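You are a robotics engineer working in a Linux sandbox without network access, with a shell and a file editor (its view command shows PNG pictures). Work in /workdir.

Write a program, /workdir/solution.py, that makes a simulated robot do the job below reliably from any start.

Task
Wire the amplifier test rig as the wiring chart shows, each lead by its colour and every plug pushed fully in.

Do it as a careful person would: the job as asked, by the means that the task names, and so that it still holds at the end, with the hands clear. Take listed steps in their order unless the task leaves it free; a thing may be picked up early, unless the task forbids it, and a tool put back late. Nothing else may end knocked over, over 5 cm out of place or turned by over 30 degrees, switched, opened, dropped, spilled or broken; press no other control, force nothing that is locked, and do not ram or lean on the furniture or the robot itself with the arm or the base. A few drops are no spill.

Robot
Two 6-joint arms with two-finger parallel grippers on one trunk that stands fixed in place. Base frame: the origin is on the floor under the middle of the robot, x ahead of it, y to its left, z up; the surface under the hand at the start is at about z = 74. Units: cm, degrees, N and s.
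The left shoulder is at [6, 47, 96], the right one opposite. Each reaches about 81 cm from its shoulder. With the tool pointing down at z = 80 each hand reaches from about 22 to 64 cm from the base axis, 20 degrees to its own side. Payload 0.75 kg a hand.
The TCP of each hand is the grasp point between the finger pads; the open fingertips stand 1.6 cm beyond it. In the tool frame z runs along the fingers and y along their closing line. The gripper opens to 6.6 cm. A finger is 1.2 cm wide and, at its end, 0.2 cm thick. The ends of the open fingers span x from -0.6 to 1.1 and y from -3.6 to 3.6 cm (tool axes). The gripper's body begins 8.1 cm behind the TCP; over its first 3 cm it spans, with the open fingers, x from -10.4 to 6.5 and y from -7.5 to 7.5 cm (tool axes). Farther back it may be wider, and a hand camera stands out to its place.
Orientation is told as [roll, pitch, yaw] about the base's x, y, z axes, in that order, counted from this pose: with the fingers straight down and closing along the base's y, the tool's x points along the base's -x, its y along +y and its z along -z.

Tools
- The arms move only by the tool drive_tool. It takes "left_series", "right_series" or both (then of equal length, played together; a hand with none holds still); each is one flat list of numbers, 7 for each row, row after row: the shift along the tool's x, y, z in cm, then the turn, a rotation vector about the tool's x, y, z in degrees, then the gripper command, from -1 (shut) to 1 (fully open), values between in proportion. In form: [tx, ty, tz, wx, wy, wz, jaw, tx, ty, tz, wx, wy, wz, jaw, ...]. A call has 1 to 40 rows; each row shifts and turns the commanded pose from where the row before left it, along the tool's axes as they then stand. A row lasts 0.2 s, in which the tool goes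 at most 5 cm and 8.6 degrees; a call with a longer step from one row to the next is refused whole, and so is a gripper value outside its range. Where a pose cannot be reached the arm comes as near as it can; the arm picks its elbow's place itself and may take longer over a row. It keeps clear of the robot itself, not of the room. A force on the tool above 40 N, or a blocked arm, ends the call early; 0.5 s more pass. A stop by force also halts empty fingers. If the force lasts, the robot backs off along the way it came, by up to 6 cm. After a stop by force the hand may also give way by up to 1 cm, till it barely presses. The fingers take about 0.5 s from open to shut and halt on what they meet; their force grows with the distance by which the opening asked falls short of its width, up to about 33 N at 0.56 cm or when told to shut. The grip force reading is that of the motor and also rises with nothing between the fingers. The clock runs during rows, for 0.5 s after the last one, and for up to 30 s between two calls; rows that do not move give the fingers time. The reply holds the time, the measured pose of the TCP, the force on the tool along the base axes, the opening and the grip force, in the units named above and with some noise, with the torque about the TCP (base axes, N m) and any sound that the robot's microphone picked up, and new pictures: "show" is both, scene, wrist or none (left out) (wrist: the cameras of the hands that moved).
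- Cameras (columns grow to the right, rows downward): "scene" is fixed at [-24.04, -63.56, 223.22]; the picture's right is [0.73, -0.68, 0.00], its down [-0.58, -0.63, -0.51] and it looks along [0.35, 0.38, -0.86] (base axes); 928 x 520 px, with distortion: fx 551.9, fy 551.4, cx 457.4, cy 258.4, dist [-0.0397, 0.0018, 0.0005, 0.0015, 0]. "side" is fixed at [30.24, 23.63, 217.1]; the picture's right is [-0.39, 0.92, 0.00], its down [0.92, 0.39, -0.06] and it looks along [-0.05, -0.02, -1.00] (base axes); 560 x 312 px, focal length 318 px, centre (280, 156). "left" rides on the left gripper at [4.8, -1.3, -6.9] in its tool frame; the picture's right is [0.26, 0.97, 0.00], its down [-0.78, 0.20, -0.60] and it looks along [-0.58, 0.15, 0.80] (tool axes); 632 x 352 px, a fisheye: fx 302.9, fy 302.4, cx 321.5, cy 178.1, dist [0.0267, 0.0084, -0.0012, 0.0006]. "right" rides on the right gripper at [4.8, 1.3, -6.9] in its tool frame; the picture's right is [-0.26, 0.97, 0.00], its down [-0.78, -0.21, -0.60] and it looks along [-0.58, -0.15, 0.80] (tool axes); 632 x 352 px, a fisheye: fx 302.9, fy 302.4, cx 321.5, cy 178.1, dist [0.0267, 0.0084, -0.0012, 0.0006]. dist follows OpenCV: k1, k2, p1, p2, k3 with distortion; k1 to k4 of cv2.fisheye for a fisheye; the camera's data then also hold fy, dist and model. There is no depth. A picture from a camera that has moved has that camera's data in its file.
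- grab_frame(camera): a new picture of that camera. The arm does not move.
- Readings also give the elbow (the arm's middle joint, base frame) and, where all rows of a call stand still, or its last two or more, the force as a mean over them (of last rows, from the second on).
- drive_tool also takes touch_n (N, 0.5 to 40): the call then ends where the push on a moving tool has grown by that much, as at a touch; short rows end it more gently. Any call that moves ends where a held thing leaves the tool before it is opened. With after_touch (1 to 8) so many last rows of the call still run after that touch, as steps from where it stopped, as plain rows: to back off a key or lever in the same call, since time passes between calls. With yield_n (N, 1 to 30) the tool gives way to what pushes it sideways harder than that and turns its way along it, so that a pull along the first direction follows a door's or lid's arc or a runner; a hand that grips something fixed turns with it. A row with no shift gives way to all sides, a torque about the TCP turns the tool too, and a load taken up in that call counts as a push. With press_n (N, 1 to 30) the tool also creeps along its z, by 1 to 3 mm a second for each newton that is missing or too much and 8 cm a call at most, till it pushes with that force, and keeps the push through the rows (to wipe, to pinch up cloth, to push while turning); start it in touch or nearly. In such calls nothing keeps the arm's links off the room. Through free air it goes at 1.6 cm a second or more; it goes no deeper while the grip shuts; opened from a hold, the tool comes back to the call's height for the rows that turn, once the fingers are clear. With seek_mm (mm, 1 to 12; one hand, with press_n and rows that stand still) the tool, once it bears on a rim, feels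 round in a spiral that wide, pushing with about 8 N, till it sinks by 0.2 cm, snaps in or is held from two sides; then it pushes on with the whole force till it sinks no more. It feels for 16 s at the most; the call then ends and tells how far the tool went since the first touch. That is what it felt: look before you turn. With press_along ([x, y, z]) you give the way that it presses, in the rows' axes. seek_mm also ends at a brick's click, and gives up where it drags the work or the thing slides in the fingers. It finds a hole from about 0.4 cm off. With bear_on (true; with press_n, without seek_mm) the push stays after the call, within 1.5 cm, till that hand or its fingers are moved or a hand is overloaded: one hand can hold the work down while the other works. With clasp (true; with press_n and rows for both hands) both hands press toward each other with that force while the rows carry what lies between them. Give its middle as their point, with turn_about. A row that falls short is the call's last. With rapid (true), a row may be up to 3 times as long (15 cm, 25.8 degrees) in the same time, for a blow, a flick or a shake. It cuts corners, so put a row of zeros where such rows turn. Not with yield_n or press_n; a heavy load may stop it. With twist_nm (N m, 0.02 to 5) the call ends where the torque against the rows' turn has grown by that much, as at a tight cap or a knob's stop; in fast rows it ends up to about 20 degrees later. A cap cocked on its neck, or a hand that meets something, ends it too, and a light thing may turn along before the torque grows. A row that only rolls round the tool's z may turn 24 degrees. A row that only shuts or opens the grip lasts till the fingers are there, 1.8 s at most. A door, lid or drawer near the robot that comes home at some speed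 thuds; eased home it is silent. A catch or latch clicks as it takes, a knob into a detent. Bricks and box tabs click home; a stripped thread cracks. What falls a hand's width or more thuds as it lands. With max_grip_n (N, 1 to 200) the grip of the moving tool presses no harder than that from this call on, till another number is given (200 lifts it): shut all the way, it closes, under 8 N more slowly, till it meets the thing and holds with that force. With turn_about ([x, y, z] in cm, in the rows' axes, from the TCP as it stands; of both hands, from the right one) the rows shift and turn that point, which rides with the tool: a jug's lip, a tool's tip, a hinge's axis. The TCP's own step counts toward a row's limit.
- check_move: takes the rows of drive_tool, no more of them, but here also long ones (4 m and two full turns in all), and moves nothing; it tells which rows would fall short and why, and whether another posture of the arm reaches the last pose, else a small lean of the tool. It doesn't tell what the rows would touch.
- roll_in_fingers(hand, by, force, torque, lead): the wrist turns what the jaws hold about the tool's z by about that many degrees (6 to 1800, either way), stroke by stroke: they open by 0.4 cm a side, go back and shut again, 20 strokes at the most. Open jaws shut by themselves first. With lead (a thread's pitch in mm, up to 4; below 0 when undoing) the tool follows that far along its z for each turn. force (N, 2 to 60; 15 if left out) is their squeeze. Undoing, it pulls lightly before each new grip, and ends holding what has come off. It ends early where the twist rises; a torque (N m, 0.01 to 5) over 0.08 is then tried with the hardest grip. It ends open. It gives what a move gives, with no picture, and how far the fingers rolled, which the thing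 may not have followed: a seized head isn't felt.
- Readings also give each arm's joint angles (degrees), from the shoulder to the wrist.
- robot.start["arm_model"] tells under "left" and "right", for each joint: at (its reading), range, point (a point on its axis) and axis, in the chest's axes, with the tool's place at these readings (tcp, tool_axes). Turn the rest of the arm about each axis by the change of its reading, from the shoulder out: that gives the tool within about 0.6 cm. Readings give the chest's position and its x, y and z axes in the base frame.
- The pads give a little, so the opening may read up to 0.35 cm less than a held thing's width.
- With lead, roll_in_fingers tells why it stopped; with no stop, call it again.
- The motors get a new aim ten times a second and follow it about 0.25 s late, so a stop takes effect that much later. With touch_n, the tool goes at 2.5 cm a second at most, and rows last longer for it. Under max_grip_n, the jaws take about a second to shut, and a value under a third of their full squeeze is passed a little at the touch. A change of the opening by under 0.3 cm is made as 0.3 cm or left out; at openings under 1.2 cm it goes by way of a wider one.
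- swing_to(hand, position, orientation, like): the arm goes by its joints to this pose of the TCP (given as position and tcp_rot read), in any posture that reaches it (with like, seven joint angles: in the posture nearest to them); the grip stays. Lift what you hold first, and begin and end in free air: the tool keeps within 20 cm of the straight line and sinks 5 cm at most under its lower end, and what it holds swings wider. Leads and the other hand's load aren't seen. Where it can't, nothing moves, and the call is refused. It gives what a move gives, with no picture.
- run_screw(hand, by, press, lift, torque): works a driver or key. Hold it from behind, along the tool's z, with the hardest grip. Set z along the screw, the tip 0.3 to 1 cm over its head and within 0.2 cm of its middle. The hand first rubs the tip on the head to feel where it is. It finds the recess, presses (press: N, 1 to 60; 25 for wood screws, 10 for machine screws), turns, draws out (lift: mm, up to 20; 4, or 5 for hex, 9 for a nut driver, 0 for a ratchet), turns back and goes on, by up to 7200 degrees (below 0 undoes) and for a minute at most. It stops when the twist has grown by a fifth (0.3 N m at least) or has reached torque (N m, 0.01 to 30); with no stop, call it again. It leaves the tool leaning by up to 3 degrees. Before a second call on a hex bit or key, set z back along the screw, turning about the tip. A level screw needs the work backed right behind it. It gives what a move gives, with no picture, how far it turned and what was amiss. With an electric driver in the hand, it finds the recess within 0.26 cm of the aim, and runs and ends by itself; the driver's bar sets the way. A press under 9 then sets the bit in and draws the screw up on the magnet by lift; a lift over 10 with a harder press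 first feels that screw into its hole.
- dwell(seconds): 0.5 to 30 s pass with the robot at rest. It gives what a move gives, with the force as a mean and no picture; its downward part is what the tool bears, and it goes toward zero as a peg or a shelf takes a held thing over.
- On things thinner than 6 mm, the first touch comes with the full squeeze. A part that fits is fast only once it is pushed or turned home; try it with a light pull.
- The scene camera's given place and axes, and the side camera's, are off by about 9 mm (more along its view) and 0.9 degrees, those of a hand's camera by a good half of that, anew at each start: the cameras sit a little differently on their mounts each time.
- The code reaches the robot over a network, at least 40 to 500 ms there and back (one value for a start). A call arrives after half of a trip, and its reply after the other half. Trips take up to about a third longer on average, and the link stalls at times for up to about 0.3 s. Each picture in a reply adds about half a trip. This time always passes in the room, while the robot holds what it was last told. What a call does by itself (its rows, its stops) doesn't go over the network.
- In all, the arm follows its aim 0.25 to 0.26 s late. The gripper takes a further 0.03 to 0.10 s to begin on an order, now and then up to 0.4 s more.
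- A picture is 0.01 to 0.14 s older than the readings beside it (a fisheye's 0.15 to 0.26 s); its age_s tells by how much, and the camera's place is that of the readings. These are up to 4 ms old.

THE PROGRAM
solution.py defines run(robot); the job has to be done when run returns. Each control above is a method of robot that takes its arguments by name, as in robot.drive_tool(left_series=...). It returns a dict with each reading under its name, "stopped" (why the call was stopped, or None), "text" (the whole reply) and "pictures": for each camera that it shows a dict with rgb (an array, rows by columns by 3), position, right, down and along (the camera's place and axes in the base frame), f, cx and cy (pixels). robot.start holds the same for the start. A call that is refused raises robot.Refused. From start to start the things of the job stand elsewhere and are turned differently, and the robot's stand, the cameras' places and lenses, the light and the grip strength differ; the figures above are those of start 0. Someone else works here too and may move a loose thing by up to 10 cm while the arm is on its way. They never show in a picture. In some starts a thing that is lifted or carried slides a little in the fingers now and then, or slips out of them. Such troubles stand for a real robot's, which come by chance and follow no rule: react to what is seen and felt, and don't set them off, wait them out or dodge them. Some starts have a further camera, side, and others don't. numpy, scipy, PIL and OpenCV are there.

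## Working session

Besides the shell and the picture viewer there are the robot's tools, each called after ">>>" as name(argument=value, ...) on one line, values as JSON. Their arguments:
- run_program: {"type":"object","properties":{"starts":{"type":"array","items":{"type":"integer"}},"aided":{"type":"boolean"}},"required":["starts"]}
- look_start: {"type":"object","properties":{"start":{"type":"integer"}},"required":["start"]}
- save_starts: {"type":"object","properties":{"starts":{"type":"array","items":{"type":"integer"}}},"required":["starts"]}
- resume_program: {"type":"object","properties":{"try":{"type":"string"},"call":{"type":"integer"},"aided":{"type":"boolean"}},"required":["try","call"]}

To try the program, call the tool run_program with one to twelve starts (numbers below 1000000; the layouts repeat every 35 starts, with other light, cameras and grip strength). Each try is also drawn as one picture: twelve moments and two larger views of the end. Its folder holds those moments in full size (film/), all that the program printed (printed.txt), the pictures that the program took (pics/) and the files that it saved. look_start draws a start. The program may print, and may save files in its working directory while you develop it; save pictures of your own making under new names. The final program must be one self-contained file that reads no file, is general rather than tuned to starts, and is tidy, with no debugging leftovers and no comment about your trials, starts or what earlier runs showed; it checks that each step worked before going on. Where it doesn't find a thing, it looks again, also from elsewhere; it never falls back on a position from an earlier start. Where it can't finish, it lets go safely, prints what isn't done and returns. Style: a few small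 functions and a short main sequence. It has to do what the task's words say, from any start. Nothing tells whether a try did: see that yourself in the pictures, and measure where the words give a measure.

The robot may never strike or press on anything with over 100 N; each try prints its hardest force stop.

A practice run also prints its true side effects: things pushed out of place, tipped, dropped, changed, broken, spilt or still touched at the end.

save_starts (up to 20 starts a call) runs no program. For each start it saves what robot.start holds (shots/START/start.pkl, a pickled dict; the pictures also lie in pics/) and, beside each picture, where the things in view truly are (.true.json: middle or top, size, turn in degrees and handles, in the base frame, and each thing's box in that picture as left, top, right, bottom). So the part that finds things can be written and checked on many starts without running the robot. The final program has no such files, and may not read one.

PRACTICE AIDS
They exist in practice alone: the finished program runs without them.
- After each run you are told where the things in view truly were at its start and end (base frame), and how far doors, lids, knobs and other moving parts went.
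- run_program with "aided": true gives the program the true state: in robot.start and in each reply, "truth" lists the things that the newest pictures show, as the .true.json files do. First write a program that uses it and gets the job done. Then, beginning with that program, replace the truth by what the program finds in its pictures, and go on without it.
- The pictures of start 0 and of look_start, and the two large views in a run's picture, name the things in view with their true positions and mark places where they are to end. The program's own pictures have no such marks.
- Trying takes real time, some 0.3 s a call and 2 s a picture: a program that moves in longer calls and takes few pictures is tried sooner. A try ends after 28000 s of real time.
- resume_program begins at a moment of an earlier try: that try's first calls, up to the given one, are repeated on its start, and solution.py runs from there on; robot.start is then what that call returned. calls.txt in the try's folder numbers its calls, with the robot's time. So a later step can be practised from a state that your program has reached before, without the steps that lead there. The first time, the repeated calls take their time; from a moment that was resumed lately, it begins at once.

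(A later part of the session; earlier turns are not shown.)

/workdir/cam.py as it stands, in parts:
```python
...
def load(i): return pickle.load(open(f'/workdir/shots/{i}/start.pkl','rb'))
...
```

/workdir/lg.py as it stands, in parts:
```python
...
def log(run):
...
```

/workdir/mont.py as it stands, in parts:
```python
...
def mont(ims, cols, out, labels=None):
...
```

```bash
cd /workdir && for r in 010 011 012 013 014 015 016 017 018; do echo "== $r"; ls runs/${r}_start0 | head -8 | tr '\n' ' '; echo; wc -l runs/${r}_start0/printed.txt runs/${r}_start0/calls.txt | head -2; done; cat lg.py; cat runs/010_start0/printed.txt | cut -c1-220 | tail -40
```

```text
== 010
calls.txt film film.png log.pkl pics printed.txt solution.py 
  36 runs/010_start0/printed.txt
  29 runs/010_start0/calls.txt
== 011
calls.txt film film.png log.pkl pics printed.txt solution.py 
   9 runs/011_start0/printed.txt
  35 runs/011_start0/calls.txt
== 012
calls.txt film film.png log.pkl pics printed.txt solution.py 
  33 runs/012_start0/printed.txt
  44 runs/012_start0/calls.txt
== 013
calls.txt film film.png log.pkl pics printed.txt solution.py 
  25 runs/013_start0/printed.txt
  57 runs/013_start0/calls.txt
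== 014
calls.txt film film.png log.pkl pics printed.txt solution.py 
   6 runs/014_start0/printed.txt
  49 runs/014_start0/calls.txt
== 015
calls.txt film film.png log.pkl pics printed.txt solution.py 
   5 runs/015_start0/printed.txt
  49 runs/015_start0/calls.txt
== 016
calls.txt film film.png log.pkl pics printed.txt solution.py 
  31 runs/016_start0/printed.txt
  47 runs/016_start0/calls.txt
== 017
calls.txt film film.png log.pkl pics printed.txt solution.py 
  31 runs/017_start0/printed.txt
  58 runs/017_start0/calls.txt
== 018
calls.txt film film.png log.pkl pics printed.txt solution.py 
  27 runs/018_start0/printed.txt
  70 runs/018_start0/calls.txt
import pickle, glob, numpy as np, cv2
def log(run):
    d=glob.glob(f'/workdir/runs/{run:03d}_*')[0] if isinstance(run,int) else run
    out=[]
    with open(d+'/log.pkl','rb') as f:
        while True:
            try: out.append(pickle.load(f))
            except EOFError: break
    return out
left t 31.9 cmd [38. 11. 81.] err [-0.2   0.6   0.21] rerr [ 0.5 -0.1  0.4] F [-7.5 13.3  3.3] w 1.02 None
left t 33.4 cmd [41.  10.3 79.8] err [-0.3   0.5   0.21] rerr [ 0.5 -0.   0.1] F [-10.8  11.9   3.1] w 1.02 None
left t 35.4 cmd [43.4  10.1  79.35] err [-0.27  0.46  0.19] rerr [ 0.5 -0.  -0. ] F [-10.2  11.9   3.5] w 1.02 None
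    ([44.0, 10.4, 78.3], -90.0, 90)
left t 37.2 cmd [45.4 10.1 79.4] err [-0.27  0.45  0.17] rerr [ 0.5 -0.  -0. ] F [-10.9  12.2   2.9] w 1.02 None
    ([46.0, 10.4, 78.3], -90.0, 90)
left t 39.1 cmd [46.9  10.1  79.45] err [-0.28  0.43  0.14] rerr [ 0.5 -0.  -0.1] F [-10.9  12.    2.3] w 1.02 None
    ([47.5, 10.3, 78.3], -90.0, 90)
left t 40.7 cmd [47.7 10.2 79.5] err [-0.32  0.46  0.06] rerr [ 0.5 -0.  -0. ] F [-12.1  13.3   2.6] w 1.02 None
    ([48.2, 10.5, 78.3], -90.0, 90)
left t 42.3 cmd [48.05 10.2  79.5 ] err [-0.29  0.48  0.08] rerr [ 0.5 -0.  -0.1] F [-11.9  13.1   2.3] w 1.02 None
    ([48.6, 10.5, 78.3], -90.0, 90) [-12.28, 13.18, 2.77] 
left t 43.9 cmd [48.4 10.2 79.5] err [-0.34  0.29  0.08] rerr [ 0.5  0.1 -0.3] F [-12.4  12.    2. ] w 1.02 None
    ([48.9, 10.3, 78.3], -90.0, 90) [-13.4, 12.81, 2.75] 
left t 45.6 cmd [48.75 10.2  79.5 ] err [-0.51  0.27  0.07] rerr [ 0.5  0.2 -0.1] F [-16.2  13.3   3.7] w 1.02 None
    ([49.1, 10.3, 78.3], -90.0, 90) [-15.72, 13.92, 3.66] 
left t 47.2 cmd [49.1 10.2 79.5] err [-0.56  0.24  0.08] rerr [0.5 0.3 0.1] F [-17.2  14.3   4.9] w 1.02 None
    ([49.4, 10.3, 78.3], -90.0, 90) [-17.34, 14.58, 5.01] 
left t 48.8 cmd [49.45 10.2  79.5 ] err [-0.68  0.22  0.1 ] rerr [0.5 0.5 0.1] F [-18.8  14.9   4.8] w 1.02 None
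    ([49.6, 10.3, 78.3], -90.0, 90) [-18.42, 15.35, 4.67] 
left t 50.4 cmd [49.8 10.2 79.5] err [-0.9   0.21  0.08] rerr [0.6 0.7 0.1] F [-22.2  17.9   6.3] w 1.02 None
    ([49.7, 10.3, 78.3], -89.0, 90) [-22.85, 17.89, 6.35] 
left t 52.1 cmd [50.15 10.2  79.5 ] err [-0.85  0.18  0.06] rerr [0.7 0.7 0. ] F [-22.2  16.    5.4] w 1.02 None
    ([50.1, 10.2, 78.3], -89.0, 90) [-22.9, 17.59, 6.68] 
left t 53.7 cmd [50.5 10.2 79.5] err [-1.17  0.17  0.05] rerr [0.8 1.  0.1] F [-27.9  20.9  10.2] w 1.02 None
    ([50.1, 10.2, 78.3], -89.0, 90) [-28.3, 20.7, 9.26] 
left t 54.9 cmd [50.85 10.2  79.5 ] err [-1.53  0.15  0.03] rerr [1.1 1.4 0.2] F [-2.1  0.5  4.9] w 1.02 stopped in row 2 (left hand): the force on the tool passed its limit at 40 N (the readings are from after the stop)
Traceback (most recent call last):
  File "solution.py", line 47, in run
    L.go(L.cp+[0.35,0,0],hold=3,show='wrist'); r=L.last; print('   ',near(r,L.p),r['left_mean force'],extra(r))
                                                                                 ~^^^^^^^^^^^^^^^^^^^
KeyError: 'left_mean force'
```

```bash
cd /workdir && for r in 011 012 013 014 015; do echo "== $r"; sed -n '/^def run/,$p' runs/${r}_start0/solution.py | cut -c1-200; cat runs/${r}_start0/printed.txt | cut -c1-200 | tail -24; done
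```

```text
== 011
def run(robot):
    robot=Rec(robot)
    L=Arm(robot,'left'); L.jaw=-1
    L.go(L.cp,jaw=-0.3,hold=4,show='wrist')
    L.go(L.cp+[-1,0,4],hold=2,show='wrist')
    L.go([47,10.3,85],rot(0,-25,0),jaw=1,hold=2,show='wrist')
    for p,R in (([49,12,82.5],rot(0,-20,-60)),([50,13,81.5],rot(0,-20,-80)),([49.5,11,83],rot(0,-10,-80))):
        L.go(p,R,hold=3,show='wrist'); print(near(L.last,L.p))
left t 57.1 cmd [49.25 10.4  79.44] err [ 0.01 -0.01  0.02] rerr [0.  0.  0.1] F [-3.7  4.2  0.2] w 2.34 None
left t 58.7 cmd [48.25 10.4  83.44] err [ 0.01  0.19 -1.26] rerr [0.7 0.6 0.2] F [ 13.3 -13.9  -6.3] w 2.34 None
left t 60.1 cmd [47.  10.3 85. ] err [-0.05  0.2  -1.3 ] rerr [1.1 1.  0.4] F [ 12.4 -13.6  -4.1] w 6.59 None
left t 63.4 cmd [49.  12.  82.5] err [-0.12 -0.15  0.62] rerr [-0.4 -0.1  0.2] F [-14.3   9.6   0.9] w 6.59 None
([50.1, 10.3, 78.3], -90.0, 91)
left t 65.4 cmd [50.  13.  81.5] err [-0.17 -0.23  0.95] rerr [-0.5 -0.2  0.1] F [-17.3   8.5   4.3] w 6.56 None
([50.1, 10.3, 78.3], -90.0, 91)
left t 67.2 cmd [49.5 11.  83. ] err [0.06 0.16 0.55] rerr [-0.4 -0.3  0.3] F [-8.5  6.3  2.5] w 6.59 None
([50.1, 10.3, 78.3], -90.0, 91)
== 012
def run(robot):
    robot=Rec(robot)
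    L=Arm(robot,'left'); L.cp=np.array([49.45,10.2,79.5]); L.cR=rot(0,-25,0); L.jaw=-1
    Q=Arm(robot,'right'); R=lean(33,28)
    Q.go([50,-25,93],R,jaw=-1)
    Q.go([60,-11,88],R,hold=1,show='wrist')
    Q.go([63.2,-9.7,84],R,hold=1,show='wrist')
    Q.go([63.2,-9.7,80.0],R,step=1,hold=2,show='wrist')
    Q.go([62.2,-9.7,80.0],R,step=.5,hold=2,show='wrist')
    for i in range(14):
        L.go(L.cp+[0.31,0.17,0.16],hold=3,show='wrist'); r=L.last; print('   ',near(r,L.p),r.get('left_mean force'),r['right_position'],r['right_ft_force'],extra(r))
        if r['stopped']: break
left t 64.0 cmd [50.38 10.71 79.98] err [-1.51 -0.29 -0.34] rerr [ 0.6  1.2 -0.6] F [-14.5   8.6  -1.5] w 1.02 None
    ([49.7, 10.3, 78.3], -90.0, 89) [-14.62, 9.22, -1.3] [63.41, -9.89, 80.83] [-8.3, -5.4, 2.6] stops so far: 1, the hardest at 40 N
left t 65.6 cmd [50.69 10.88 80.14] err [-1.81 -0.44 -0.47] rerr [ 0.7  1.5 -0.8] F [-15.8   9.   -3. ] w 1.02 None
    ([49.7, 10.3, 78.4], -90.0, 89) [-16.75, 10.01, -2.64] [63.41, -9.89, 80.82] [-7.9, -5.4, 1.5] stops so far: 1, the hardest at 40 N
left t 67.2 cmd [51.   11.05 80.3 ] err [-2.12 -0.6  -0.6 ] rerr [ 0.8  1.9 -0.7] F [-21.   14.1  -3.3] w 1.02 None
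    ([49.7, 10.3, 78.4], -90.0, 89) [-22.47, 13.62, -2.98] [63.41, -9.88, 80.81] [-6.1, -5.0, 1.2] stops so far: 1, the hardest at 40 N
left t 68.9 cmd [51.31 11.22 80.46] err [-2.41 -0.77 -0.75] rerr [ 0.8  2.2 -0.8] F [-25.5  13.9  -2.2] w 1.02 None
    ([49.7, 10.3, 78.4], -91.0, 88) [-25.83, 14.52, -2.61] [63.41, -9.88, 80.79] [-6.2, -4.3, 1.8] stops so far: 1, the hardest at 40 N
left t 70.5 cmd [51.62 11.39 80.62] err [-2.21 -0.79 -0.9 ] rerr [ 0.8  2.2 -0.9] F [-18.3   6.6  -4. ] w 1.02 None
    ([50.2, 10.5, 78.4], -91.0, 88) [-22.02, 11.31, -3.7] [63.4, -9.89, 80.76] [-6.2, -3.3, 1.5] stops so far: 1, the hardest at 40 N
left t 72.1 cmd [51.93 11.56 80.78] err [-2.51 -0.96 -1.05] rerr [ 0.9  2.4 -1.1] F [-24.5  12.   -4.3] w 1.02 None
    ([50.2, 10.5, 78.4], -91.0, 88) [-24.77, 12.81, -5.09] [63.4, -9.89, 80.74] [-5.1, -4.3, 0.9] stops so far: 1, the hardest at 40 N
left t 73.7 cmd [52.24 11.73 80.94] err [-2.8  -1.13 -1.2 ] rerr [ 1.   2.7 -1.2] F [-26.9  14.2  -3.8] w 1.02 None
    ([50.2, 10.5, 78.4], -91.0, 87) [-28.01, 13.71, -4.63] [63.4, -9.89, 80.73] [-4.7, -3.2, 1.6] stops so far: 1, the hardest at 40 N
left t 75.3 cmd [52.55 11.9  81.1 ] err [-3.09 -1.29 -1.35] rerr [ 1.1  3.1 -1.4] F [-30.8  12.9  -4.5] w 1.02 None
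    ([50.2, 10.5, 78.4], -91.0, 87) [-30.62, 14.04, -4.71] [63.39, -9.89, 80.71] [-4.9, -2.9, 1.2] stops so far: 1, the hardest at 40 N
left t 77.0 cmd [52.86 12.07 81.26] err [-3.37 -1.45 -1.51] rerr [ 1.1  3.4 -1.5] F [-33.7  15.3  -4.3] w 1.02 None
    ([50.2, 10.5, 78.4], -91.0, 87) [-34.05, 14.85, -4.07] [63.38, -9.88, 80.71] [-3.8, -2.0, 1.6] stops so far: 1, the hardest at 40 N
left t 78.6 cmd [53.17 12.24 81.42] err [-2.88 -1.13 -1.64] rerr [ 1.2  3.  -1.8] F [-24.2  10.1  -9. ] w 1.02 None
    ([51.1, 11.0, 78.4], -93.0, 87) [-23.15, 8.77, -8.87] [63.46, -9.84, 80.75] [-1.1, -1.9, 1.4] stops so far: 1, the hardest at 40 N
left t 80.2 cmd [53.48 12.41 81.58] err [-3.16 -1.31 -1.79] rerr [ 1.3  3.3 -1.8] F [-29.7  11.9  -8.4] w 1.02 None
    ([51.1, 11.0, 78.5], -93.0, 87) [-29.72, 12.69, -8.52] [63.47, -9.85, 80.76] [-2.3, -1.5, 0.9] stops so far: 1, the hardest at 40 N
left t 81.8 cmd [53.79 12.58 81.74] err [-3.45 -1.48 -1.93] rerr [ 1.4  3.6 -1.8] F [-32.7  12.9  -8.7] w 1.02 None
    ([51.1, 11.0, 78.5], -93.0, 87) [-31.64, 13.6, -9.14] [63.48, -9.85, 80.76] [-1.4, -1.2, 0.0] stops so far: 1, the hardest at 40 N
== 013
def run(robot):
    robot=Rec(robot)
    L=Arm(robot,'left'); L.cp=np.array([53.79,12.58,81.74]); L.cR=rot(0,-25,0); L.jaw=-1
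    L.go(L.cp+[0,-.3,-.6],hold=2,show='wrist'); r=L.last; print('   ',near(r,L.p),r.get('left_mean force'),r['right_position'],r['right_ft_force'],extra(r))
    L.go(L.cp+[2.4,1.0,0.7],step=.7,hold=2,show='wrist'); r=L.last; print('   ',near(r,L.p),r.get('left_mean force'),r['right_position'],r['right_ft_force'],extra(r))
    L.go(L.cp,hold=2,show='wrist'); L.cp,L.cR=L.p.copy(),L.R.copy()
    for i in range(10):
        L.go(L.cp+[-.3,-.1,0.03],hold=2,show='wrist'); r=L.last; print('   ',near(r,L.p),r.get('left_mean force'),extra(r))
    ([51.6, 11.0, 78.4], -92.0, 87) [-26.38, 12.01, -4.72] [63.64, -9.94, 80.84] [1.3, -1.3, 1.1] stops so far: 1, the hardest at 40 N
left t 84.6 cmd [56.19 13.28 81.84] err [-4.96 -2.09 -2.09] rerr [ 1.4  3.5 -1.7] F [ 9.5 -7.9 -0.3] w 1.02 stopped in row 3 (left hand): the force on the tool passed its limit at 40 N (the readings a
    ([52.0, 11.1, 78.4], -92.0, 87) None [63.73, -9.94, 80.93] [7.3, 4.9, 0.6] stops so far: 2, the hardest at 40 N | stopped in row 3 (left hand): the force on the tool passed its limit at 40 N (the 
left t 86.0 cmd [56.19 13.28 81.84] err [-4.96 -2.09 -2.09] rerr [ 1.4  3.4 -1.7] F [ 9.1 -7.3 -0.8] w 1.02 None
left t 87.4 cmd [50.93 11.09 79.78] err [ 0.28  0.1  -0.07] rerr [-0.  -0.3 -0.1] F [ 18.  -14.6  -0.9] w 1.02 None
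    ([52.0, 11.1, 78.4], -92.0, 88) [18.42, -14.61, -0.71] stops so far: 2, the hardest at 40 N
left t 88.8 cmd [50.63 10.99 79.81] err [ 0.55  0.2  -0.11] rerr [-0.  -0.5 -0.1] F [ 22.  -15.5  -2.2] w 1.02 None
    ([51.9, 11.1, 78.4], -92.0, 88) [21.57, -15.86, -1.94] stops so far: 2, the hardest at 40 N
left t 90.2 cmd [50.33 10.89 79.84] err [ 0.55  0.28 -0.14] rerr [-0.1 -0.5  0.4] F [ 18.5 -11.2  -1.7] w 1.02 None
    ([51.7, 11.1, 78.4], -91.0, 89) [18.53, -12.42, -1.67] stops so far: 2, the hardest at 40 N
left t 91.7 cmd [50.03 10.79 79.87] err [ 0.32  0.34 -0.27] rerr [ 0.1 -0.1  0.5] F [12.6 -9.2 -1.2] w 1.02 None
    ([51.1, 11.0, 78.3], -90.0, 90) [15.27, -10.53, -1.24] stops so far: 2, the hardest at 40 N
left t 93.1 cmd [49.73 10.69 79.9 ] err [-0.18 -0.   -0.61] rerr [0.2 0.5 0.1] F [ 11.4 -10.8  -3.7] w 1.02 None
    ([50.3, 10.6, 78.0], -91.0, 89) [11.31, -10.28, -3.63] stops so far: 2, the hardest at 40 N
left t 94.5 cmd [49.43 10.59 79.93] err [-0.27  0.09 -0.89] rerr [0.4 0.8 0.2] F [ 12.5 -11.5  -4.8] w 1.02 None
    ([49.9, 10.6, 77.7], -91.0, 89) [12.71, -12.03, -4.7] stops so far: 2, the hardest at 40 N
left t 95.9 cmd [49.13 10.49 79.96] err [-0.36  0.21 -1.17] rerr [0.7 1.1 0.3] F [ 13.8 -13.   -4.8] w 1.02 None
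    ([49.5, 10.6, 77.5], -91.0, 89) [13.59, -13.26, -5.87] stops so far: 2, the hardest at 40 N
left t 97.4 cmd [48.83 10.39 79.99] err [-0.34  0.25 -1.33] rerr [0.9 1.2 0.2] F [ 11.7 -10.9  -7. ] w 1.02 None
    ([49.2, 10.6, 77.4], -91.0, 88) [13.85, -13.53, -6.29] stops so far: 2, the hardest at 40 N
left t 98.8 cmd [48.53 10.29 80.02] err [-0.35  0.29 -1.4 ] rerr [1.  1.2 0.3] F [ 14.9 -14.8  -5.5] w 1.02 None
    ([48.9, 10.5, 77.3], -91.0, 88) [15.02, -15.29, -6.33] stops so far: 2, the hardest at 40 N
left t 100.2 cmd [48.23 10.19 80.05] err [-0.38  0.27 -1.38] rerr [1.  1.2 0.3] F [ 13.8 -15.   -6.1] w 1.02 None
    ([48.6, 10.4, 77.4], -91.0, 88) [14.77, -14.87, -6.27] stops so far: 2, the hardest at 40 N
== 014
def run(robot):
    robot=Rec(robot)
    L=Arm(robot,'left'); L.cp=np.array([53.79,12.28,81.14]); L.cR=rot(0,-25,0); L.jaw=-1
    L.go(L.cp+[4.0,1.2,0.6],step=6,hold=2,show='wrist',rapid=True); r=L.last; print('   ',near(r,L.p),r['right_position'],r['right_ft_force'],extra(r))
    L.cp,L.cR=L.p.copy(),L.R.copy()
    L.go(L.cp,jaw=-0.3,hold=4,show='wrist')
    L.go(L.cp+[-1,0,5],hold=2)
    L.go([52,13,83],rot(0,-20,-80),jaw=1,hold=3,show='wrist'); print(near(L.last,L.p))
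left t 84.4 cmd [57.79 13.48 81.74] err [-5.62 -2.11 -2.09] rerr [ 1.4  3.  -1.7] F [ 18.5 -14.   -1.3] w 1.06 stopped in row 2 (left hand): the force on the tool passed its limit at 40 N (the reading
    ([52.9, 11.3, 78.3], -93.0, 90) [64.05, -10.14, 81.18] [13.3, 6.5, 1.2] stops so far: 2, the hardest at 40 N | stopped in row 2 (left hand): the force on the tool passed its limit at 40 N (the rea
left t 87.5 cmd [52.17 11.37 79.65] err [-0.7  -0.06 -0.27] rerr [ 0.1  0.6 -0.2] F [ 1.9 -2.9  0.4] w 2.34 None
left t 89.1 cmd [51.17 11.37 84.65] err [-0.92  0.   -1.19] rerr [0.6 1.2 0.2] F [ 15.1 -13.9  -6. ] w 2.34 None
left t 92.8 cmd [52. 13. 83.] err [-1.1  -0.27  0.71] rerr [-0.5  0.1  0. ] F [-17.   10.2   0.7] w 6.56 None
([52.4, 11.7, 75.2], -78.0, 97)
== 015
def run(robot):
    robot=Rec(robot)
    L=Arm(robot,'left'); L.cp=np.array([53.79,12.28,81.14]); L.cR=rot(0,-25,0); L.jaw=-1
    rows=list(L.cR.T@[5,1.3,0.5])+[0,0,0,-1]+list(L.cR.T@[0.5,0,0])+[0,0,0,-.2]+[0,0,0,0,0,0,-.2]*3
    r=robot.drive_tool(left_series=rows,rapid=True,show='wrist'); L.read(r); print('   ',L.p,L.F,r['left_gripper_width'],near(r,L.p),r['right_position'],r['right_ft_force'],extra(r))
    L.cp,L.cR=L.p.copy(),L.R.copy()
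    L.go(L.cp,jaw=-0.2,hold=4,show='wrist')
    L.go(L.cp+[-1,0,5],hold=2)
    L.go([53.5,13,83],rot(0,-20,-80),jaw=1,hold=3,show='wrist'); print(near(L.last,L.p))
    [51.11 11.34 78.45] [ 14.9 -14.5  -5.8] 2.62 ([53.0, 11.1, 78.3], -95.0, 90) [64.09, -10.23, 81.06] [22.2, 12.4, 2.8] stops so far: 2, the hardest at 40 N | stopped in row 2 (left hand): the force
left t 86.4 cmd [51.11 11.34 78.45] err [-0.14  0.08 -0.12] rerr [ 0.   0.1 -0.3] F [ 15.1 -15.5  -5.8] w 2.66 None
left t 88.1 cmd [50.11 11.34 83.45] err [ 0.06 -0.02 -0.13] rerr [-0.  -0.  -0.1] F [ 13.4 -11.7  -5.2] w 2.66 None
left t 91.8 cmd [53.5 13.  83. ] err [-0.09 -0.19  1.96] rerr [-1.1 -1.4 -0.3] F [-19.6  10.8   0.4] w 6.59 None
([53.0, 11.1, 78.3], -95.0, 90)
```

```bash
cd /workdir && for r in 016 017 018; do echo "== $r"; sed -n '/^def run/,$p' runs/${r}_start0/solution.py | cut -c1-220; cat runs/${r}_start0/printed.txt | cut -c1-200 | tail -28; done
```

```text
== 016
def run(robot):
    robot=Rec(robot)
    L=Arm(robot,'left'); L.cp=np.array([49.5,11,83]); L.cR=rot(0,-10,-80)
    Q=Arm(robot,'right')
    both(L,Q,[47,15,92],[45,-45,96])
    L.jaw=Q.jaw=-1
    both(L,Q,[55,37,90],[55,-22,90],rot(0,-15,0),rot(8,-20,0))
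    both(L,Q,[64.6,37,87],[64.6,-22,87],hold=1,show='wrist')
    both(L,Q,[64.6,37,80.5],[64.6,-22,80.5],step=1.5,hold=2,show='wrist')
    for x in (63,61,58,55,52,49):
        both(L,Q,[x,37,80.7],[x,-22,80.7],rot(0,-15*(x-46)/18,0),rot(5,-20*(x-46)/18,0),step=.6,hold=2,show='wrist' if x in(61,49) else 'none'); print(near(L.last,[45,10,78]))
    both(L,Q,[50.5,37,81],[50.5,-22,81])
    both(L,Q,[50.5,37,92],[50.5,-22,92],hold=1,show='both'); print(near(L.last,[35,10,78]))
r 72.2 cmd [ 55. -22.  90.] err [-0.29 -0.56 -0.02] rerr [-1.   0.3  0.1] F [-13.8  -6.9   0.1] w 0.0 
l 73.9 cmd [64.6 37.  87. ] err [-0.25 -0.18  0.27] rerr [-0.9  0.1  0.1] F [-23.5   4.6  -1.5] w 0.0 
r 73.9 cmd [ 64.6 -22.   87. ] err [-0.18 -0.01 -0.14] rerr [-0.8 -0.   0.1] F [-23.2  -8.7  -0.6] w 0.0 
l 76.2 cmd [64.6 37.  80.5] err [ 0.18 -0.28  0.75] rerr [-1.1 -0.5  0.1] F [5.41, -0.31, 4.77] w 0.0 
r 76.2 cmd [ 64.6 -22.   80.5] err [ 0.14 -0.03  0.44] rerr [-0.6 -0.3  0.1] F [4.08, 2.0, 4.41] w 0.0 
l 78.2 cmd [63.  37.  80.7] err [ 0.58 -0.22  0.14] rerr [-1.  -1.  -0.2] F [26.02, -3.68, 2.17] w 0.0 
r 78.2 cmd [ 63.  -22.   80.7] err [ 0.84 -0.56  0.01] rerr [ 0.1 -1.4 -1.3] F [28.91, 11.28, 1.94] w 0.0 
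([35.1, 26.8, 74.6], -11.0, 90)
l 80.1 cmd [61.  37.  80.7] err [ 0.5  -0.18  0.25] rerr [-0.8 -1.1 -0.2] F [22.49, -3.29, 2.45] w 0.0 
r 80.1 cmd [ 61.  -22.   80.7] err [ 1.13 -0.79  0.06] rerr [-0.1 -1.5 -1.5] F [26.85, 8.31, 1.76] w 0.0 
([35.1, 26.8, 74.6], -11.0, 90)
l 82.4 cmd [58.  37.  80.7] err [ 0.62 -0.12  0.36] rerr [-0.7 -1.4 -0.3] F [24.2, -4.16, 1.96] w 0.0 
r 82.4 cmd [ 58.  -22.   80.7] err [ 1.19 -0.89  0.2 ] rerr [-0.2 -1.6 -1.5] F [17.79, 3.38, 2.71] w 0.0 
([35.2, 26.7, 74.6], -18.0, 90)
l 84.5 cmd [55.  37.  80.7] err [ 0.68 -0.08  0.39] rerr [-1.  -1.6 -0.1] F [24.61, -3.61, 2.61] w 0.0 
r 84.5 cmd [ 55.  -22.   80.7] err [ 1.46 -0.9   0.29] rerr [-0.1 -1.8 -1.6] F [24.75, 6.5, 2.62] w 0.0 
([35.4, 26.5, 74.6], -29.0, 90)
l 86.6 cmd [52.  37.  80.7] err [ 0.89 -0.06  0.36] rerr [-0.9 -1.5 -0.2] F [22.38, -2.13, 2.08] w 0.0 
r 86.6 cmd [ 52.  -22.   80.7] err [ 1.46 -0.91  0.31] rerr [-0.2 -1.9 -1.5] F [23.3, 5.2, 2.47] w 0.0 
([35.6, 26.2, 74.6], -39.0, 90)
l 88.8 cmd [49.  37.  80.7] err [ 0.85 -0.09  0.42] rerr [-1.1 -1.8 -0.1] F [21.53, -2.28, 2.11] w 0.0 
r 88.8 cmd [ 49.  -22.   80.7] err [ 1.53 -0.87  0.32] rerr [-0.2 -2.3 -1.6] F [22.68, 4.68, 3.11] w 0.0 
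([34.9, 25.8, 74.6], -44.0, 90)
l 89.9 cmd [50.5 37.  81. ] err [-0.31 -0.26  0.23] rerr [-0.8 -0.3 -0. ] F [-14.7   3.    1.6] w 0.0 
r 89.9 cmd [ 50.5 -22.   81. ] err [ 0.03 -0.52 -0.03] rerr [-0.7 -0.6 -0.4] F [-14.2  -8.3   1.2] w 0.0 
l 91.6 cmd [50.5 37.  92. ] err [-0.54 -0.03 -1.53] rerr [-0.3  1.9 -0.1] F [-1.8  0.9 -8.4] w 0.0 
r 91.6 cmd [ 50.5 -22.   92. ] err [-0.15 -0.36 -2.16] rerr [-1.7  1.6 -0.1] F [-0.8  0.  -8.2] w 0.0 
([36.2, 10.2, 78.3], -90.0, 91)
== 017
def run(robot):
    global MODEL
    MODEL={'left': {'at': [14.6, -20.49, 0.0, 113.53, -0.08, 87.43, 14.52], 'range': [[-175.0, 175.0], [-104.0, 70.0], [0.0, 0.0], [2.0, 178.0], [-175.0, 175.0], [-105.0, 126.0], [-175.0, 175.0]], 'point': [[6.0, 47.0, -
    robot=Rec(robot)
    L=Arm(robot,'left'); L.cp=np.array([50.5,37,92]); L.cR=rot(0,-2.5,0)
    Q=Arm(robot,'right'); Q.cp=np.array([50.5,-22,92]); Q.cR=rot(5,-20/6,0); Q.jaw=-1; L.jaw=-.2
    both(L,Q,[31,12,88],[47,-5,90],rot(0,-25,0),rot(20,-12,0),hold=1)
    both(L,Q,[34,9.9,82.5],[50.4,3,86],hold=1,show='wrist')
    both(L,Q,[35.6,9.9,79.3],[50.4,3,79.3],step=1,hold=2,show='wrist'); print(near(L.last,L.p))
    L.jaw=-1
    both(L,Q,L.cp,[49.4,3,79.3],step=.5,hold=5,show='wrist'); print(near(L.last,L.p))
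    a,b=(L.cp.copy(),L.cR.copy()),(Q.cp.copy(),Q.cR.copy())
    for f in range(4,40,3):
        d,E=give(L,np.array([f,0,0.])); e,G=give(Q,np.array([-.8*f,0,-.25*f]))
        r=both(L,Q,a[0]+d,b[0]+e,E@a[1],G@b[1],hold=3,show='wrist'); print(f,near(r,L.p))
        if r['stopped']: break
r 96.8 cmd [50.4  3.  86. ] err [ 0.27 -0.48 -0.5 ] rerr [-1.1 -0.3 -0. ] F [-19.8 -22.2  -1. ] w 0.0 
l 99.5 cmd [35.6  9.9 79.3] err [-0.09  0.15  0.53] rerr [-0.2 -0.4  0.3] F [-6.99, 11.0, 4.56] w 2.59 
r 99.5 cmd [50.4  3.  79.3] err [ 0.33 -0.37 -0.05] rerr [-0.9 -0.6 -0.2] F [4.09, 3.79, 4.74] w 0.0 
([36.2, 10.2, 78.3], -90.0, 91)
l 101.8 cmd [35.6  9.9 79.3] err [0.03 0.37 0.48] rerr [ 0.2 -0.4  0.8] F [-8.3, 12.35, 5.67] w 1.02 
r 101.8 cmd [49.4  3.  79.3] err [ 0.93 -0.8  -1.18] rerr [-1.1 -0.7 -0.3] F [26.47, 24.68, -1.07] w 0.0 
([36.3, 10.1, 78.3], -88.0, 92)
l 103.6 cmd [36.02 10.04 79.46] err [-0.39  0.24  0.31] rerr [0.3 0.1 0.4] F [-9.42, 8.87, 6.9] w 1.02 
r 103.6 cmd [48.76  3.27 78.82] err [ 1.55 -1.07 -0.66] rerr [-0.6 -1.6 -0.6] F [13.45, 7.4, -0.37] w 0.0 
4 ([36.3, 10.1, 78.2], -88.0, 92)
l 105.3 cmd [36.34 10.15 79.59] err [-0.7   0.12  0.18] rerr [0.2 0.3 0.7] F [-13.41, 12.3, 6.79] w 1.02 
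r 105.3 cmd [48.27  3.48 78.46] err [ 2.02 -1.27 -0.29] rerr [-0.5 -2.2 -0.5] F [7.17, -1.43, -0.2] w 0.0 
7 ([36.3, 10.1, 78.2], -87.0, 92)
l 107.0 cmd [36.66 10.26 79.71] err [-1.02 -0.    0.06] rerr [0.2 0.6 0.5] F [-16.51, 12.62, 7.06] w 1.02 
r 107.0 cmd [47.79  3.68 78.1 ] err [ 2.5  -1.48  0.06] rerr [-0.3 -2.7 -0.9] F [6.79, -4.78, 0.22] w 0.0 
10 ([36.3, 10.1, 78.2], -87.0, 92)
l 108.8 cmd [36.97 10.37 79.83] err [-1.32 -0.11 -0.06] rerr [0.3 0.8 0.3] F [-17.27, 7.77, 7.9] w 1.02 
r 108.8 cmd [47.31  3.89 77.75] err [ 2.97 -1.69  0.41] rerr [-0.2 -3.1 -1.2] F [9.28, -4.85, 0.63] w 0.0 
13 ([36.3, 10.1, 78.2], -87.0, 92)
l 110.5 cmd [37.29 10.48 79.96] err [-1.64 -0.22 -0.2 ] rerr [ 0.4  1.1 -0. ] F [-21.8, 11.25, 8.28] w 1.02 
r 110.5 cmd [46.82  4.09 77.39] err [ 3.46 -1.89  0.76] rerr [-0.  -3.7 -1.4] F [9.37, -6.81, 2.25] w 0.0 
16 ([36.3, 10.1, 78.2], -87.0, 92)
l 112.2 cmd [37.6  10.58 80.08] err [-1.93 -0.31 -0.32] rerr [0.3 1.4 0.2] F [-21.93, 9.61, 6.47] w 1.02 
r 112.2 cmd [46.34  4.29 77.03] err [ 3.92 -2.08  1.09] rerr [ 0.  -4.  -1.6] F [4.72, -14.61, 4.08] w 0.0 
19 ([36.3, 10.1, 78.2], -87.0, 92)
l 113.8 cmd [37.92 10.69 80.21] err [-2.22 -0.33 -0.49] rerr [ 0.7  1.8 -0.3] F [-25.45, 11.78, 6.19] w 1.02 stopped in row 4 (right hand): the force
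r 113.8 cmd [45.85  4.5  76.68] err [ 4.59 -2.45  1.37] rerr [ 0.1 -4.8 -1.6] F [29.99, 10.3, 6.66] w 0.0 stopped in row 4 (right hand): the force
22 ([36.3, 10.2, 78.2], -88.0, 92)
== 018
def run(robot):
    global MODEL
    MODEL={'left': {'at': [14.6, -20.49, 0.0, 113.53, -0.08, 87.43, 14.52], 'range': [[-175.0, 175.0], [-104.0, 70.0], [0.0, 0.0], [2.0, 178.0], [-175.0, 175.0], [-105.0, 126.0], [-175.0, 175.0]], 'point': [[6.0, 47.0, -
    robot=Rec(robot)
    L=Arm(robot,'left'); L.jaw=-1
    a=(np.array([35.6,9.9,79.3]),rot(0,-25,0))
    d,E=give(L,np.array([16,0,0.])); L.cp=np.array([37.29,10.48,79.96]); L.cR=E@a[1]
    for f in range(19,70,3):
        d,E=give(L,np.array([f,0,0.]))
        r=L.go(a[0]+d,E@a[1],hold=5,show='wrist'); print('   ',f,near(r,L.p),r.get('left_mean force'),r['right_position'],r['right_ft_force'])
        if r['stopped']: break
    L.go(L.cp,hold=2,show='wrist')
left t 112.6 cmd [37.6  10.58 80.08] err [-1.95 -0.29 -0.34] rerr [0.3 1.4 0.2] F [-21.7   9.5   6.5] w 1.02 None
    19 ([36.3, 10.1, 78.2], -87.0, 92) [-22.17, 9.37, 6.79] [50.26, 2.24, 78.14] [9.7, -7.2, 1.9]
left t 114.6 cmd [37.92 10.69 80.21] err [-2.24 -0.39 -0.47] rerr [ 0.4  1.6 -0.1] F [-23.5   8.3   5.7] w 1.02 None
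    22 ([36.3, 10.1, 78.2], -87.0, 92) [-24.57, 8.75, 6.16] [50.26, 2.24, 78.13] [11.0, -5.5, 2.0]
left t 116.7 cmd [38.24 10.8  80.33] err [-2.3  -0.5  -0.57] rerr [ 0.5  1.8 -0.5] F [-28.3  16.    5.6] w 1.02 None
    25 ([36.5, 10.2, 78.3], -88.0, 91) [-27.96, 15.09, 4.41] [50.26, 2.23, 78.13] [12.4, -4.9, 2.4]
left t 118.7 cmd [38.56 10.92 80.46] err [-2.23 -0.55 -0.6 ] rerr [ 0.3  1.3 -0.6] F [-25.3  12.8   3.7] w 1.02 None
    28 ([36.9, 10.2, 78.3], -89.0, 90) [-25.24, 12.36, 3.04] [50.26, 2.24, 78.13] [12.3, -4.3, 2.0]
left t 120.7 cmd [38.86 11.06 80.6 ] err [-2.52 -0.7  -0.75] rerr [ 0.6  1.7 -1.1] F [-28.9  13.3   3.3] w 1.02 None
    31 ([36.9, 10.2, 78.3], -89.0, 90) [-29.47, 14.19, 3.45] [50.26, 2.23, 78.13] [15.0, -2.1, 2.6]
left t 122.8 cmd [39.18 11.17 80.73] err [-2.82 -0.81 -0.88] rerr [ 0.6  2.  -1.3] F [-30.   12.3   1.2] w 1.02 None
    34 ([36.9, 10.2, 78.3], -89.0, 90) [-31.07, 12.03, 3.0] [50.27, 2.23, 78.12] [14.7, -1.8, 2.1]
left t 124.8 cmd [39.5  11.27 80.86] err [-3.07 -0.92 -1.01] rerr [ 0.7  2.2 -1.4] F [-33.4  14.5   2.2] w 1.02 None
    37 ([36.9, 10.2, 78.3], -89.0, 90) [-33.74, 15.03, 1.9] [50.27, 2.23, 78.12] [15.6, -0.9, 1.9]
left t 126.8 cmd [39.82 11.39 80.99] err [-3.25 -1.02 -1.12] rerr [ 0.5  2.5 -1.4] F [-30.    5.5   1.3] w 1.02 None
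    40 ([36.9, 10.2, 78.3], -89.0, 90) [-30.17, 5.99, 1.41] [50.27, 2.23, 78.12] [15.8, -0.9, 2.2]
left t 128.8 cmd [40.14 11.52 81.12] err [-3.5  -1.15 -1.25] rerr [ 0.7  2.6 -1.7] F [-31.4   6.6   0.4] w 1.02 None
    43 ([36.9, 10.2, 78.3], -89.0, 90) [-31.49, 6.41, 0.03] [50.27, 2.23, 78.12] [15.8, -0.3, 2.4]
left t 130.8 cmd [40.45 11.63 81.25] err [-3.62 -1.28 -1.36] rerr [ 0.6  2.8 -2. ] F [-33.4   6.2  -1.7] w 1.02 None
    46 ([37.1, 10.2, 78.3], -90.0, 90) [-32.78, 6.98, -1.88] [50.39, 2.16, 78.12] [19.2, 1.4, 1.1]
left t 132.9 cmd [40.77 11.76 81.39] err [-3.86 -1.39 -1.45] rerr [ 0.8  3.  -2.1] F [-36.3  11.7  -4.1] w 1.02 None
    49 ([37.1, 10.2, 78.3], -90.0, 89) [-35.97, 12.09, -3.57] [50.4, 2.16, 78.11] [18.5, 1.7, 1.9]
left t 134.9 cmd [41.09 11.89 81.52] err [-4.09 -1.53 -1.54] rerr [ 0.9  3.  -2.3] F [-36.6   5.8  -2.1] w 1.02 None
    52 ([37.1, 10.2, 78.3], -90.0, 89) [-35.93, 6.71, -2.45] [50.41, 2.15, 78.1] [19.3, 2.0, 1.4]
left t 136.2 cmd [41.41 12.01 81.66] err [-4.45 -1.66 -1.73] rerr [ 1.1  3.6 -2.8] F [-2.5  3.4  0.6] w 1.02 stopped in row 3 (left hand): the force on the tool passed its limit at 40 N (the readings 
    55 ([37.1, 10.2, 78.3], -90.0, 90) [-38.97, 9.41, -1.82] [50.44, 2.15, 78.08] [14.5, 14.6, 0.2]
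left t 137.6 cmd [41.41 12.01 81.66] err [-4.45 -1.67 -1.72] rerr [ 0.9  3.4 -2.6] F [ 0.2 -0.4  0.3] w 1.02 None
```

```bash
cd /workdir && grep -E "^(37|42|47|52|57|83|87|106|110|129|133|154|158|177|181) .*(rigfit|move)" runs/020_start0/notes.txt | cut -c1-160; cat > z1.py <<'E'
import sys
from lg import *; from mont import *
run=sys.argv[1]; ks=eval(sys.argv[2]); L=log('runs/'+run); ims=[];lab=[]
side=sys.argv[3] if len(sys.argv)>3 else 'left'
x0,x1,y0,y1=eval(sys.argv[4]) if len(sys.argv)>4 else (230,390,60,200)
for k in ks:
    p=L[k][2]['pictures'][side]['rgb'][::-1,::-1,::-1][y0:y1,x0:x1]
    p=np.clip((p/255.)**.7*255,0,255).astype(np.uint8)
    ims.append(cv2.resize(p,None,fx=3,fy=3,interpolation=cv2.INTER_CUBIC)); lab.append(str(k))
mont(ims,3,'v/a.png',lab)
E
python z1.py 020_start0 "[32,37,42,52,83,177]" left "(220,380,20,170)"
```

```text
37 t82 move l [ 38.02  20.92  79.44  -0.41 -25.29   0.25] err [-0.07  0.04  0.06 -0.31  0.18  0.64] w 1.02
37 t82 rigfit (1.5, 1.5, 0) 113.89 0.23 [ 0.43  0.04 -0.05  0.05 -0.04 -0.47]
42 t89 move l [ 38.56  20.98  79.88  -0.28 -25.25  -0.28] err [-0.05  0.13  0.05 -0.59  0.28  0.84] w 1.02
42 t89 rigfit (1.5, 1.5, 0) 127.27 0.26 [ 0.86 -0.02 -0.05  0.04 -0.05 -1.1 ]
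47 t96 move l [ 39.68  21.01  78.98  -0.3  -25.26  -1.37] err [-0.02 -0.17  0.08 -0.46  0.27  0.27] w 1.02
47 t96 rigfit (1.5, 1.5, 0) 117.01 0.25 [ 0.85 -0.05 -0.08  0.09  0.01 -1.27]
52 t104 move l [ 40.87  21.4   79.41  -0.24 -25.19  -2.66] err [-0.09 -0.22 -0.04  0.25  0.16 -0.61] w 1.02
52 t104 rigfit (1.5, 1.5, 0) 139.67 0.28 [ 0.35  0.09 -0.07  0.01 -0.07 -0.7 ]
57 t111 move l [ 41.34  20.72  79.41  -0.32 -25.28  -3.33] err [ 0.    0.03  0.19 -0.2   0.29  0.25] w 1.02
57 t111 rigfit (1.5, 1.5, 0) 133.07 0.27 [ 0.85 -0.06 -0.08  0.01 -0.04 -1.24]
83 t154 move l [ 43.92  34.18  79.4   -0.49 -14.93  -4.56] err [ 0.01  0.13  0.    0.36  0.28 -0.45] w 1.02
83 t154 rigfit (1.5, 1.5, 0) 85.51 0.28 [-0.06  0.11  0.02 -0.11 -0.15 -0.11]
87 t160 move l [ 40.17  34.61  85.    -0.   -15.    -4.8 ] err [-0.18  0.33  0.07  0.43  0.46 -0.2 ] w 6.59
87 t160 rigfit (1.5, 1.5, 0) 171.22 0.37 [ 0.05 -0.09  0.06 -0.15 -0.09  0.2 ]
106 t192 move l [43.23 24.94 79.33 -0.37 -4.65 -4.68] err [ 0.05  0.03  0.21 -0.05  0.18  0.02] w 1.02
106 t192 rigfit (1.5, 1.5, 0) 126.68 0.29 [ 0.04  0.06 -0.05 -0.21 -0.1  -0.02]
110 t200 move l [39.44 25.33 85.    0.   -5.   -4.73] err [ 0.06 -0.12  0.03 -0.01 -0.4  -0.03] w 6.59
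110 t200 rigfit (1.5, 1.5, 0) 164.94 0.34 [-0.05 -0.1  -0.02 -0.07 -0.04  0.02]
129 t233 move l [ 44.24  38.56  79.43   0.35 -15.17  -4.75] err [ 0.05  0.08  0.03  0.05  0.57 -0.15] w 1.02
129 t233 rigfit (1.5, 1.5, 0) 68.84 0.25 [ 0.04  0.04  0.03 -0.12 -0.07  0.05]
133 t240 move l [ 40.52  38.93  85.     0.   -15.    -4.61] err [ 0.05  0.14  0.1  -0.08  0.28  0.56] w 6.59
133 t240 rigfit (1.5, 1.5, 0) 133.18 0.32 [-0.03 -0.05  0.09 -0.18 -0.08  0.02]
154 t276 move l [ 42.23  10.01  79.35  -0.47 -15.35  -4.6 ] err [-0.09  0.1   0.16  0.41  0.07 -0.4 ] w 1.02
154 t276 rigfit (1.5, 1.5, 0) 144.86 0.26 [ 0.04  0.06 -0.15 -0.08 -0.1   0.05]
158 t283 move l [ 38.2   10.4   85.     0.   -15.    -4.67] err [-0.26  0.29  0.12  0.59  0.44  0.32] w 6.59
158 t283 rigfit (1.5, 1.5, 0) 230.53 0.31 [-0.06 -0.01 -0.09 -0.04 -0.12 -0.09]
177 t315 move l [43.25 20.91 79.2   0.02  3.25 -4.64] err [ 0.    0.1   0.    0.12  0.26 -0.35] w 1.02
177 t315 rigfit (1.5, 1.5, 0) 94.02 0.23 [ 0.03  0.02 -0.14 -0.1  -0.04  0.1 ]
181 t321 move l [39.06 21.27 85.    0.    3.   -4.54] err [ 0.01  0.03  0.09 -0.18 -0.25 -0.48] w 6.59
181 t321 rigfit (1.5, 1.5, 0) 132.77 0.32 [-0.04  0.01 -0.07 -0.12 -0.04 -0.09]
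```

View /workdir/v/a.png

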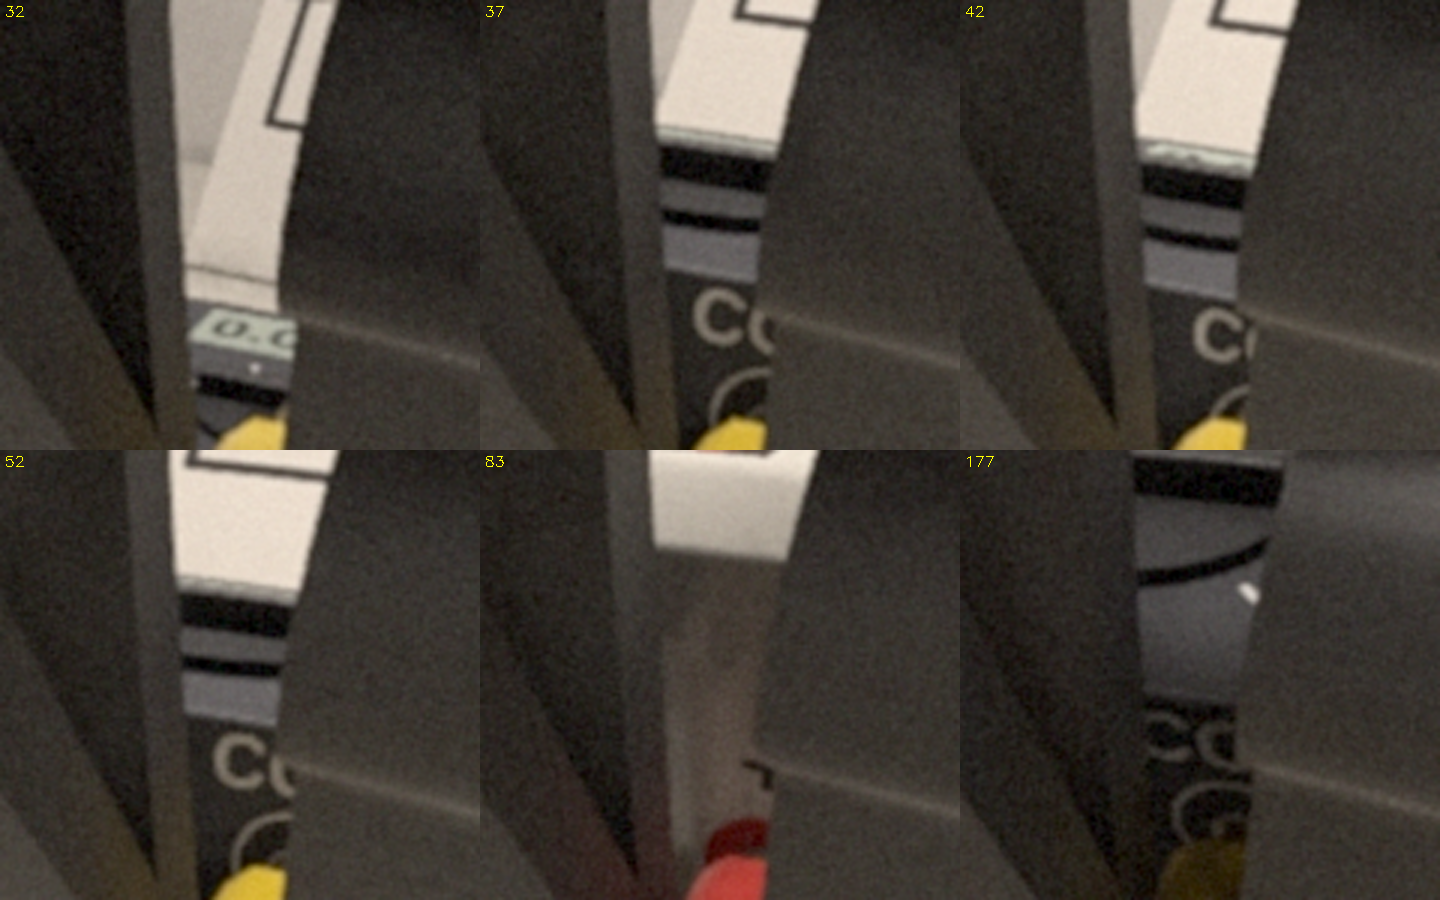

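```bash
cd /workdir && python z1.py 020_start0 "[37,42,47,52,57,177,83,106,181]" left "(220,380,120,240)"
```

```text
(no output)
```

View /workdir/v/a.png

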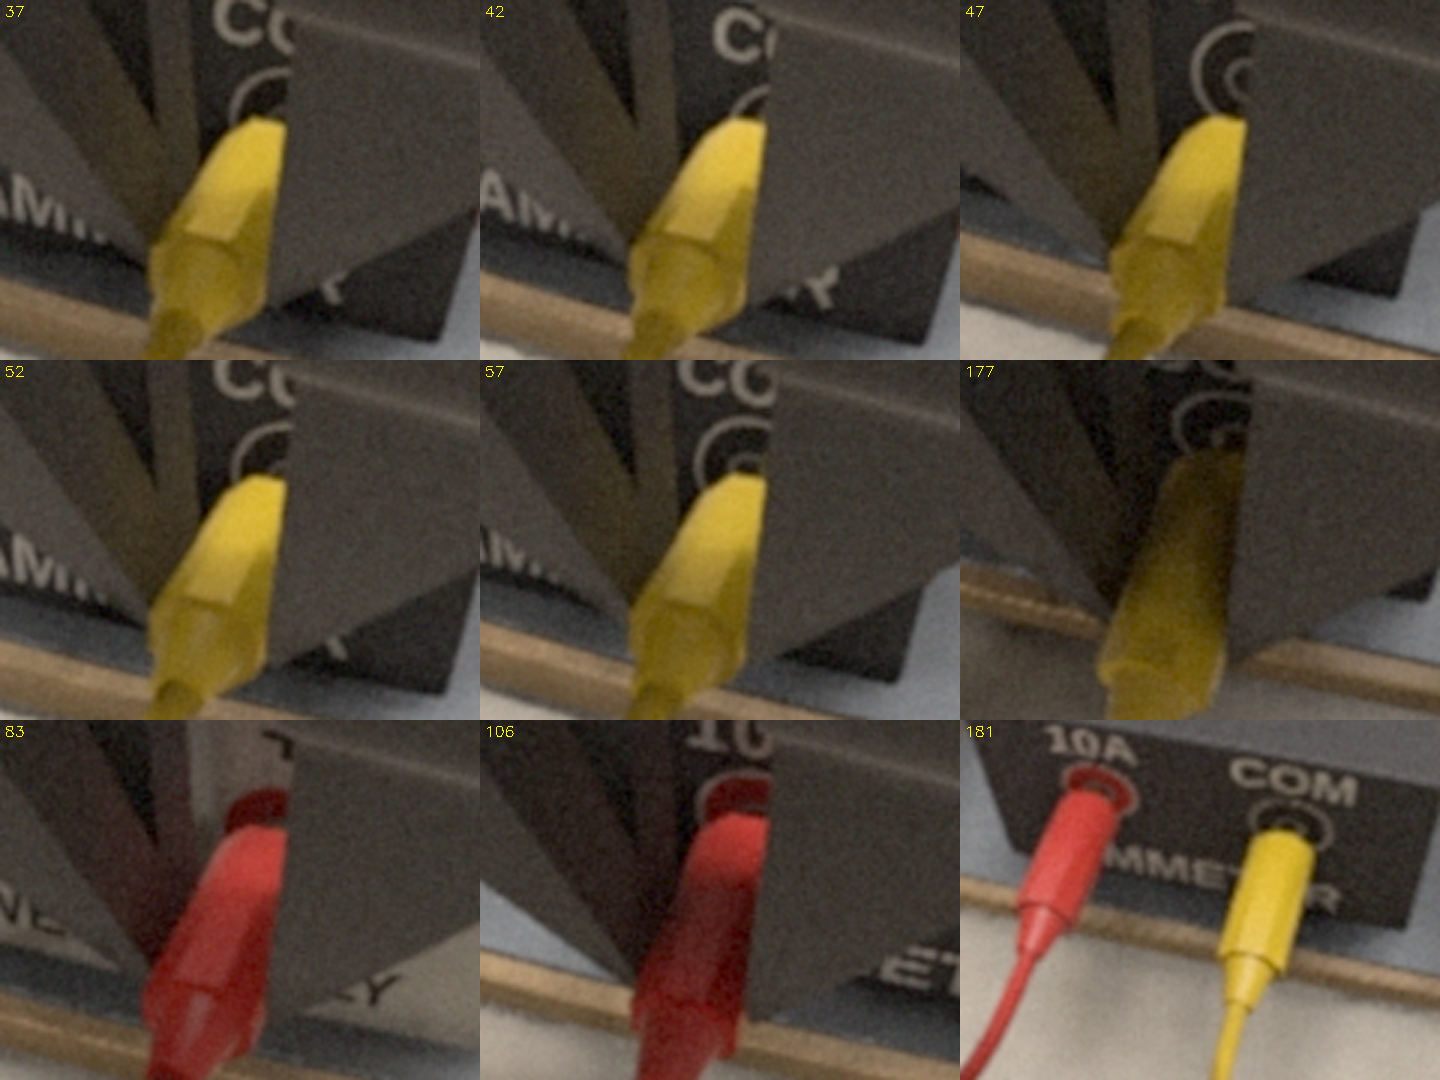

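```bash
cd /workdir && ls shots/0 shots/0/pics && python - <<'E'
import json,glob
for s in range(35):
    fs=glob.glob(f'shots/{s}/pics/*true.json'); d={}
    for f in fs:
        j=json.load(open(f)); 
        for t in (j if isinstance(j,list) else j.get('things',[])): d.setdefault(t['name'],t)
    if s==0: print(list(d))
    print(s,[ (k,v.get('centre')) for k,v in d.items() if 'plug' not in k and 'lead' not in k][:3], 'side' if any('side' in f for f in fs) else '')
E
```

```text
shots/0:
pics
start.pkl

shots/0/pics:
000_left.json
000_left.png
000_left.true.json
000_right.json
000_right.png
000_right.true.json
000_scene.json
000_scene.png
000_scene.true.json
000_side.json
000_side.png
000_side.true.json
['patch lead', 'banana plug', 'jack plug']
0 [] side
1 [] side
2 [] side
3 [] side
4 [] side
5 [] side
6 [] side
7 [] side
8 [] side
9 [] side
10 [] side
11 [] side
12 [] side
13 [] side
14 [] side
15 [] side
16 [] side
17 [] side
18 [] side
19 [] side
20 [] side
21 [] side
22 [] side
23 [] side
24 [] side
25 [] side
26 [] side
27 [] side
28 [] side
29 [] side
30 [] side
31 [] side
32 [] side
33 [] side
34 [] side
```

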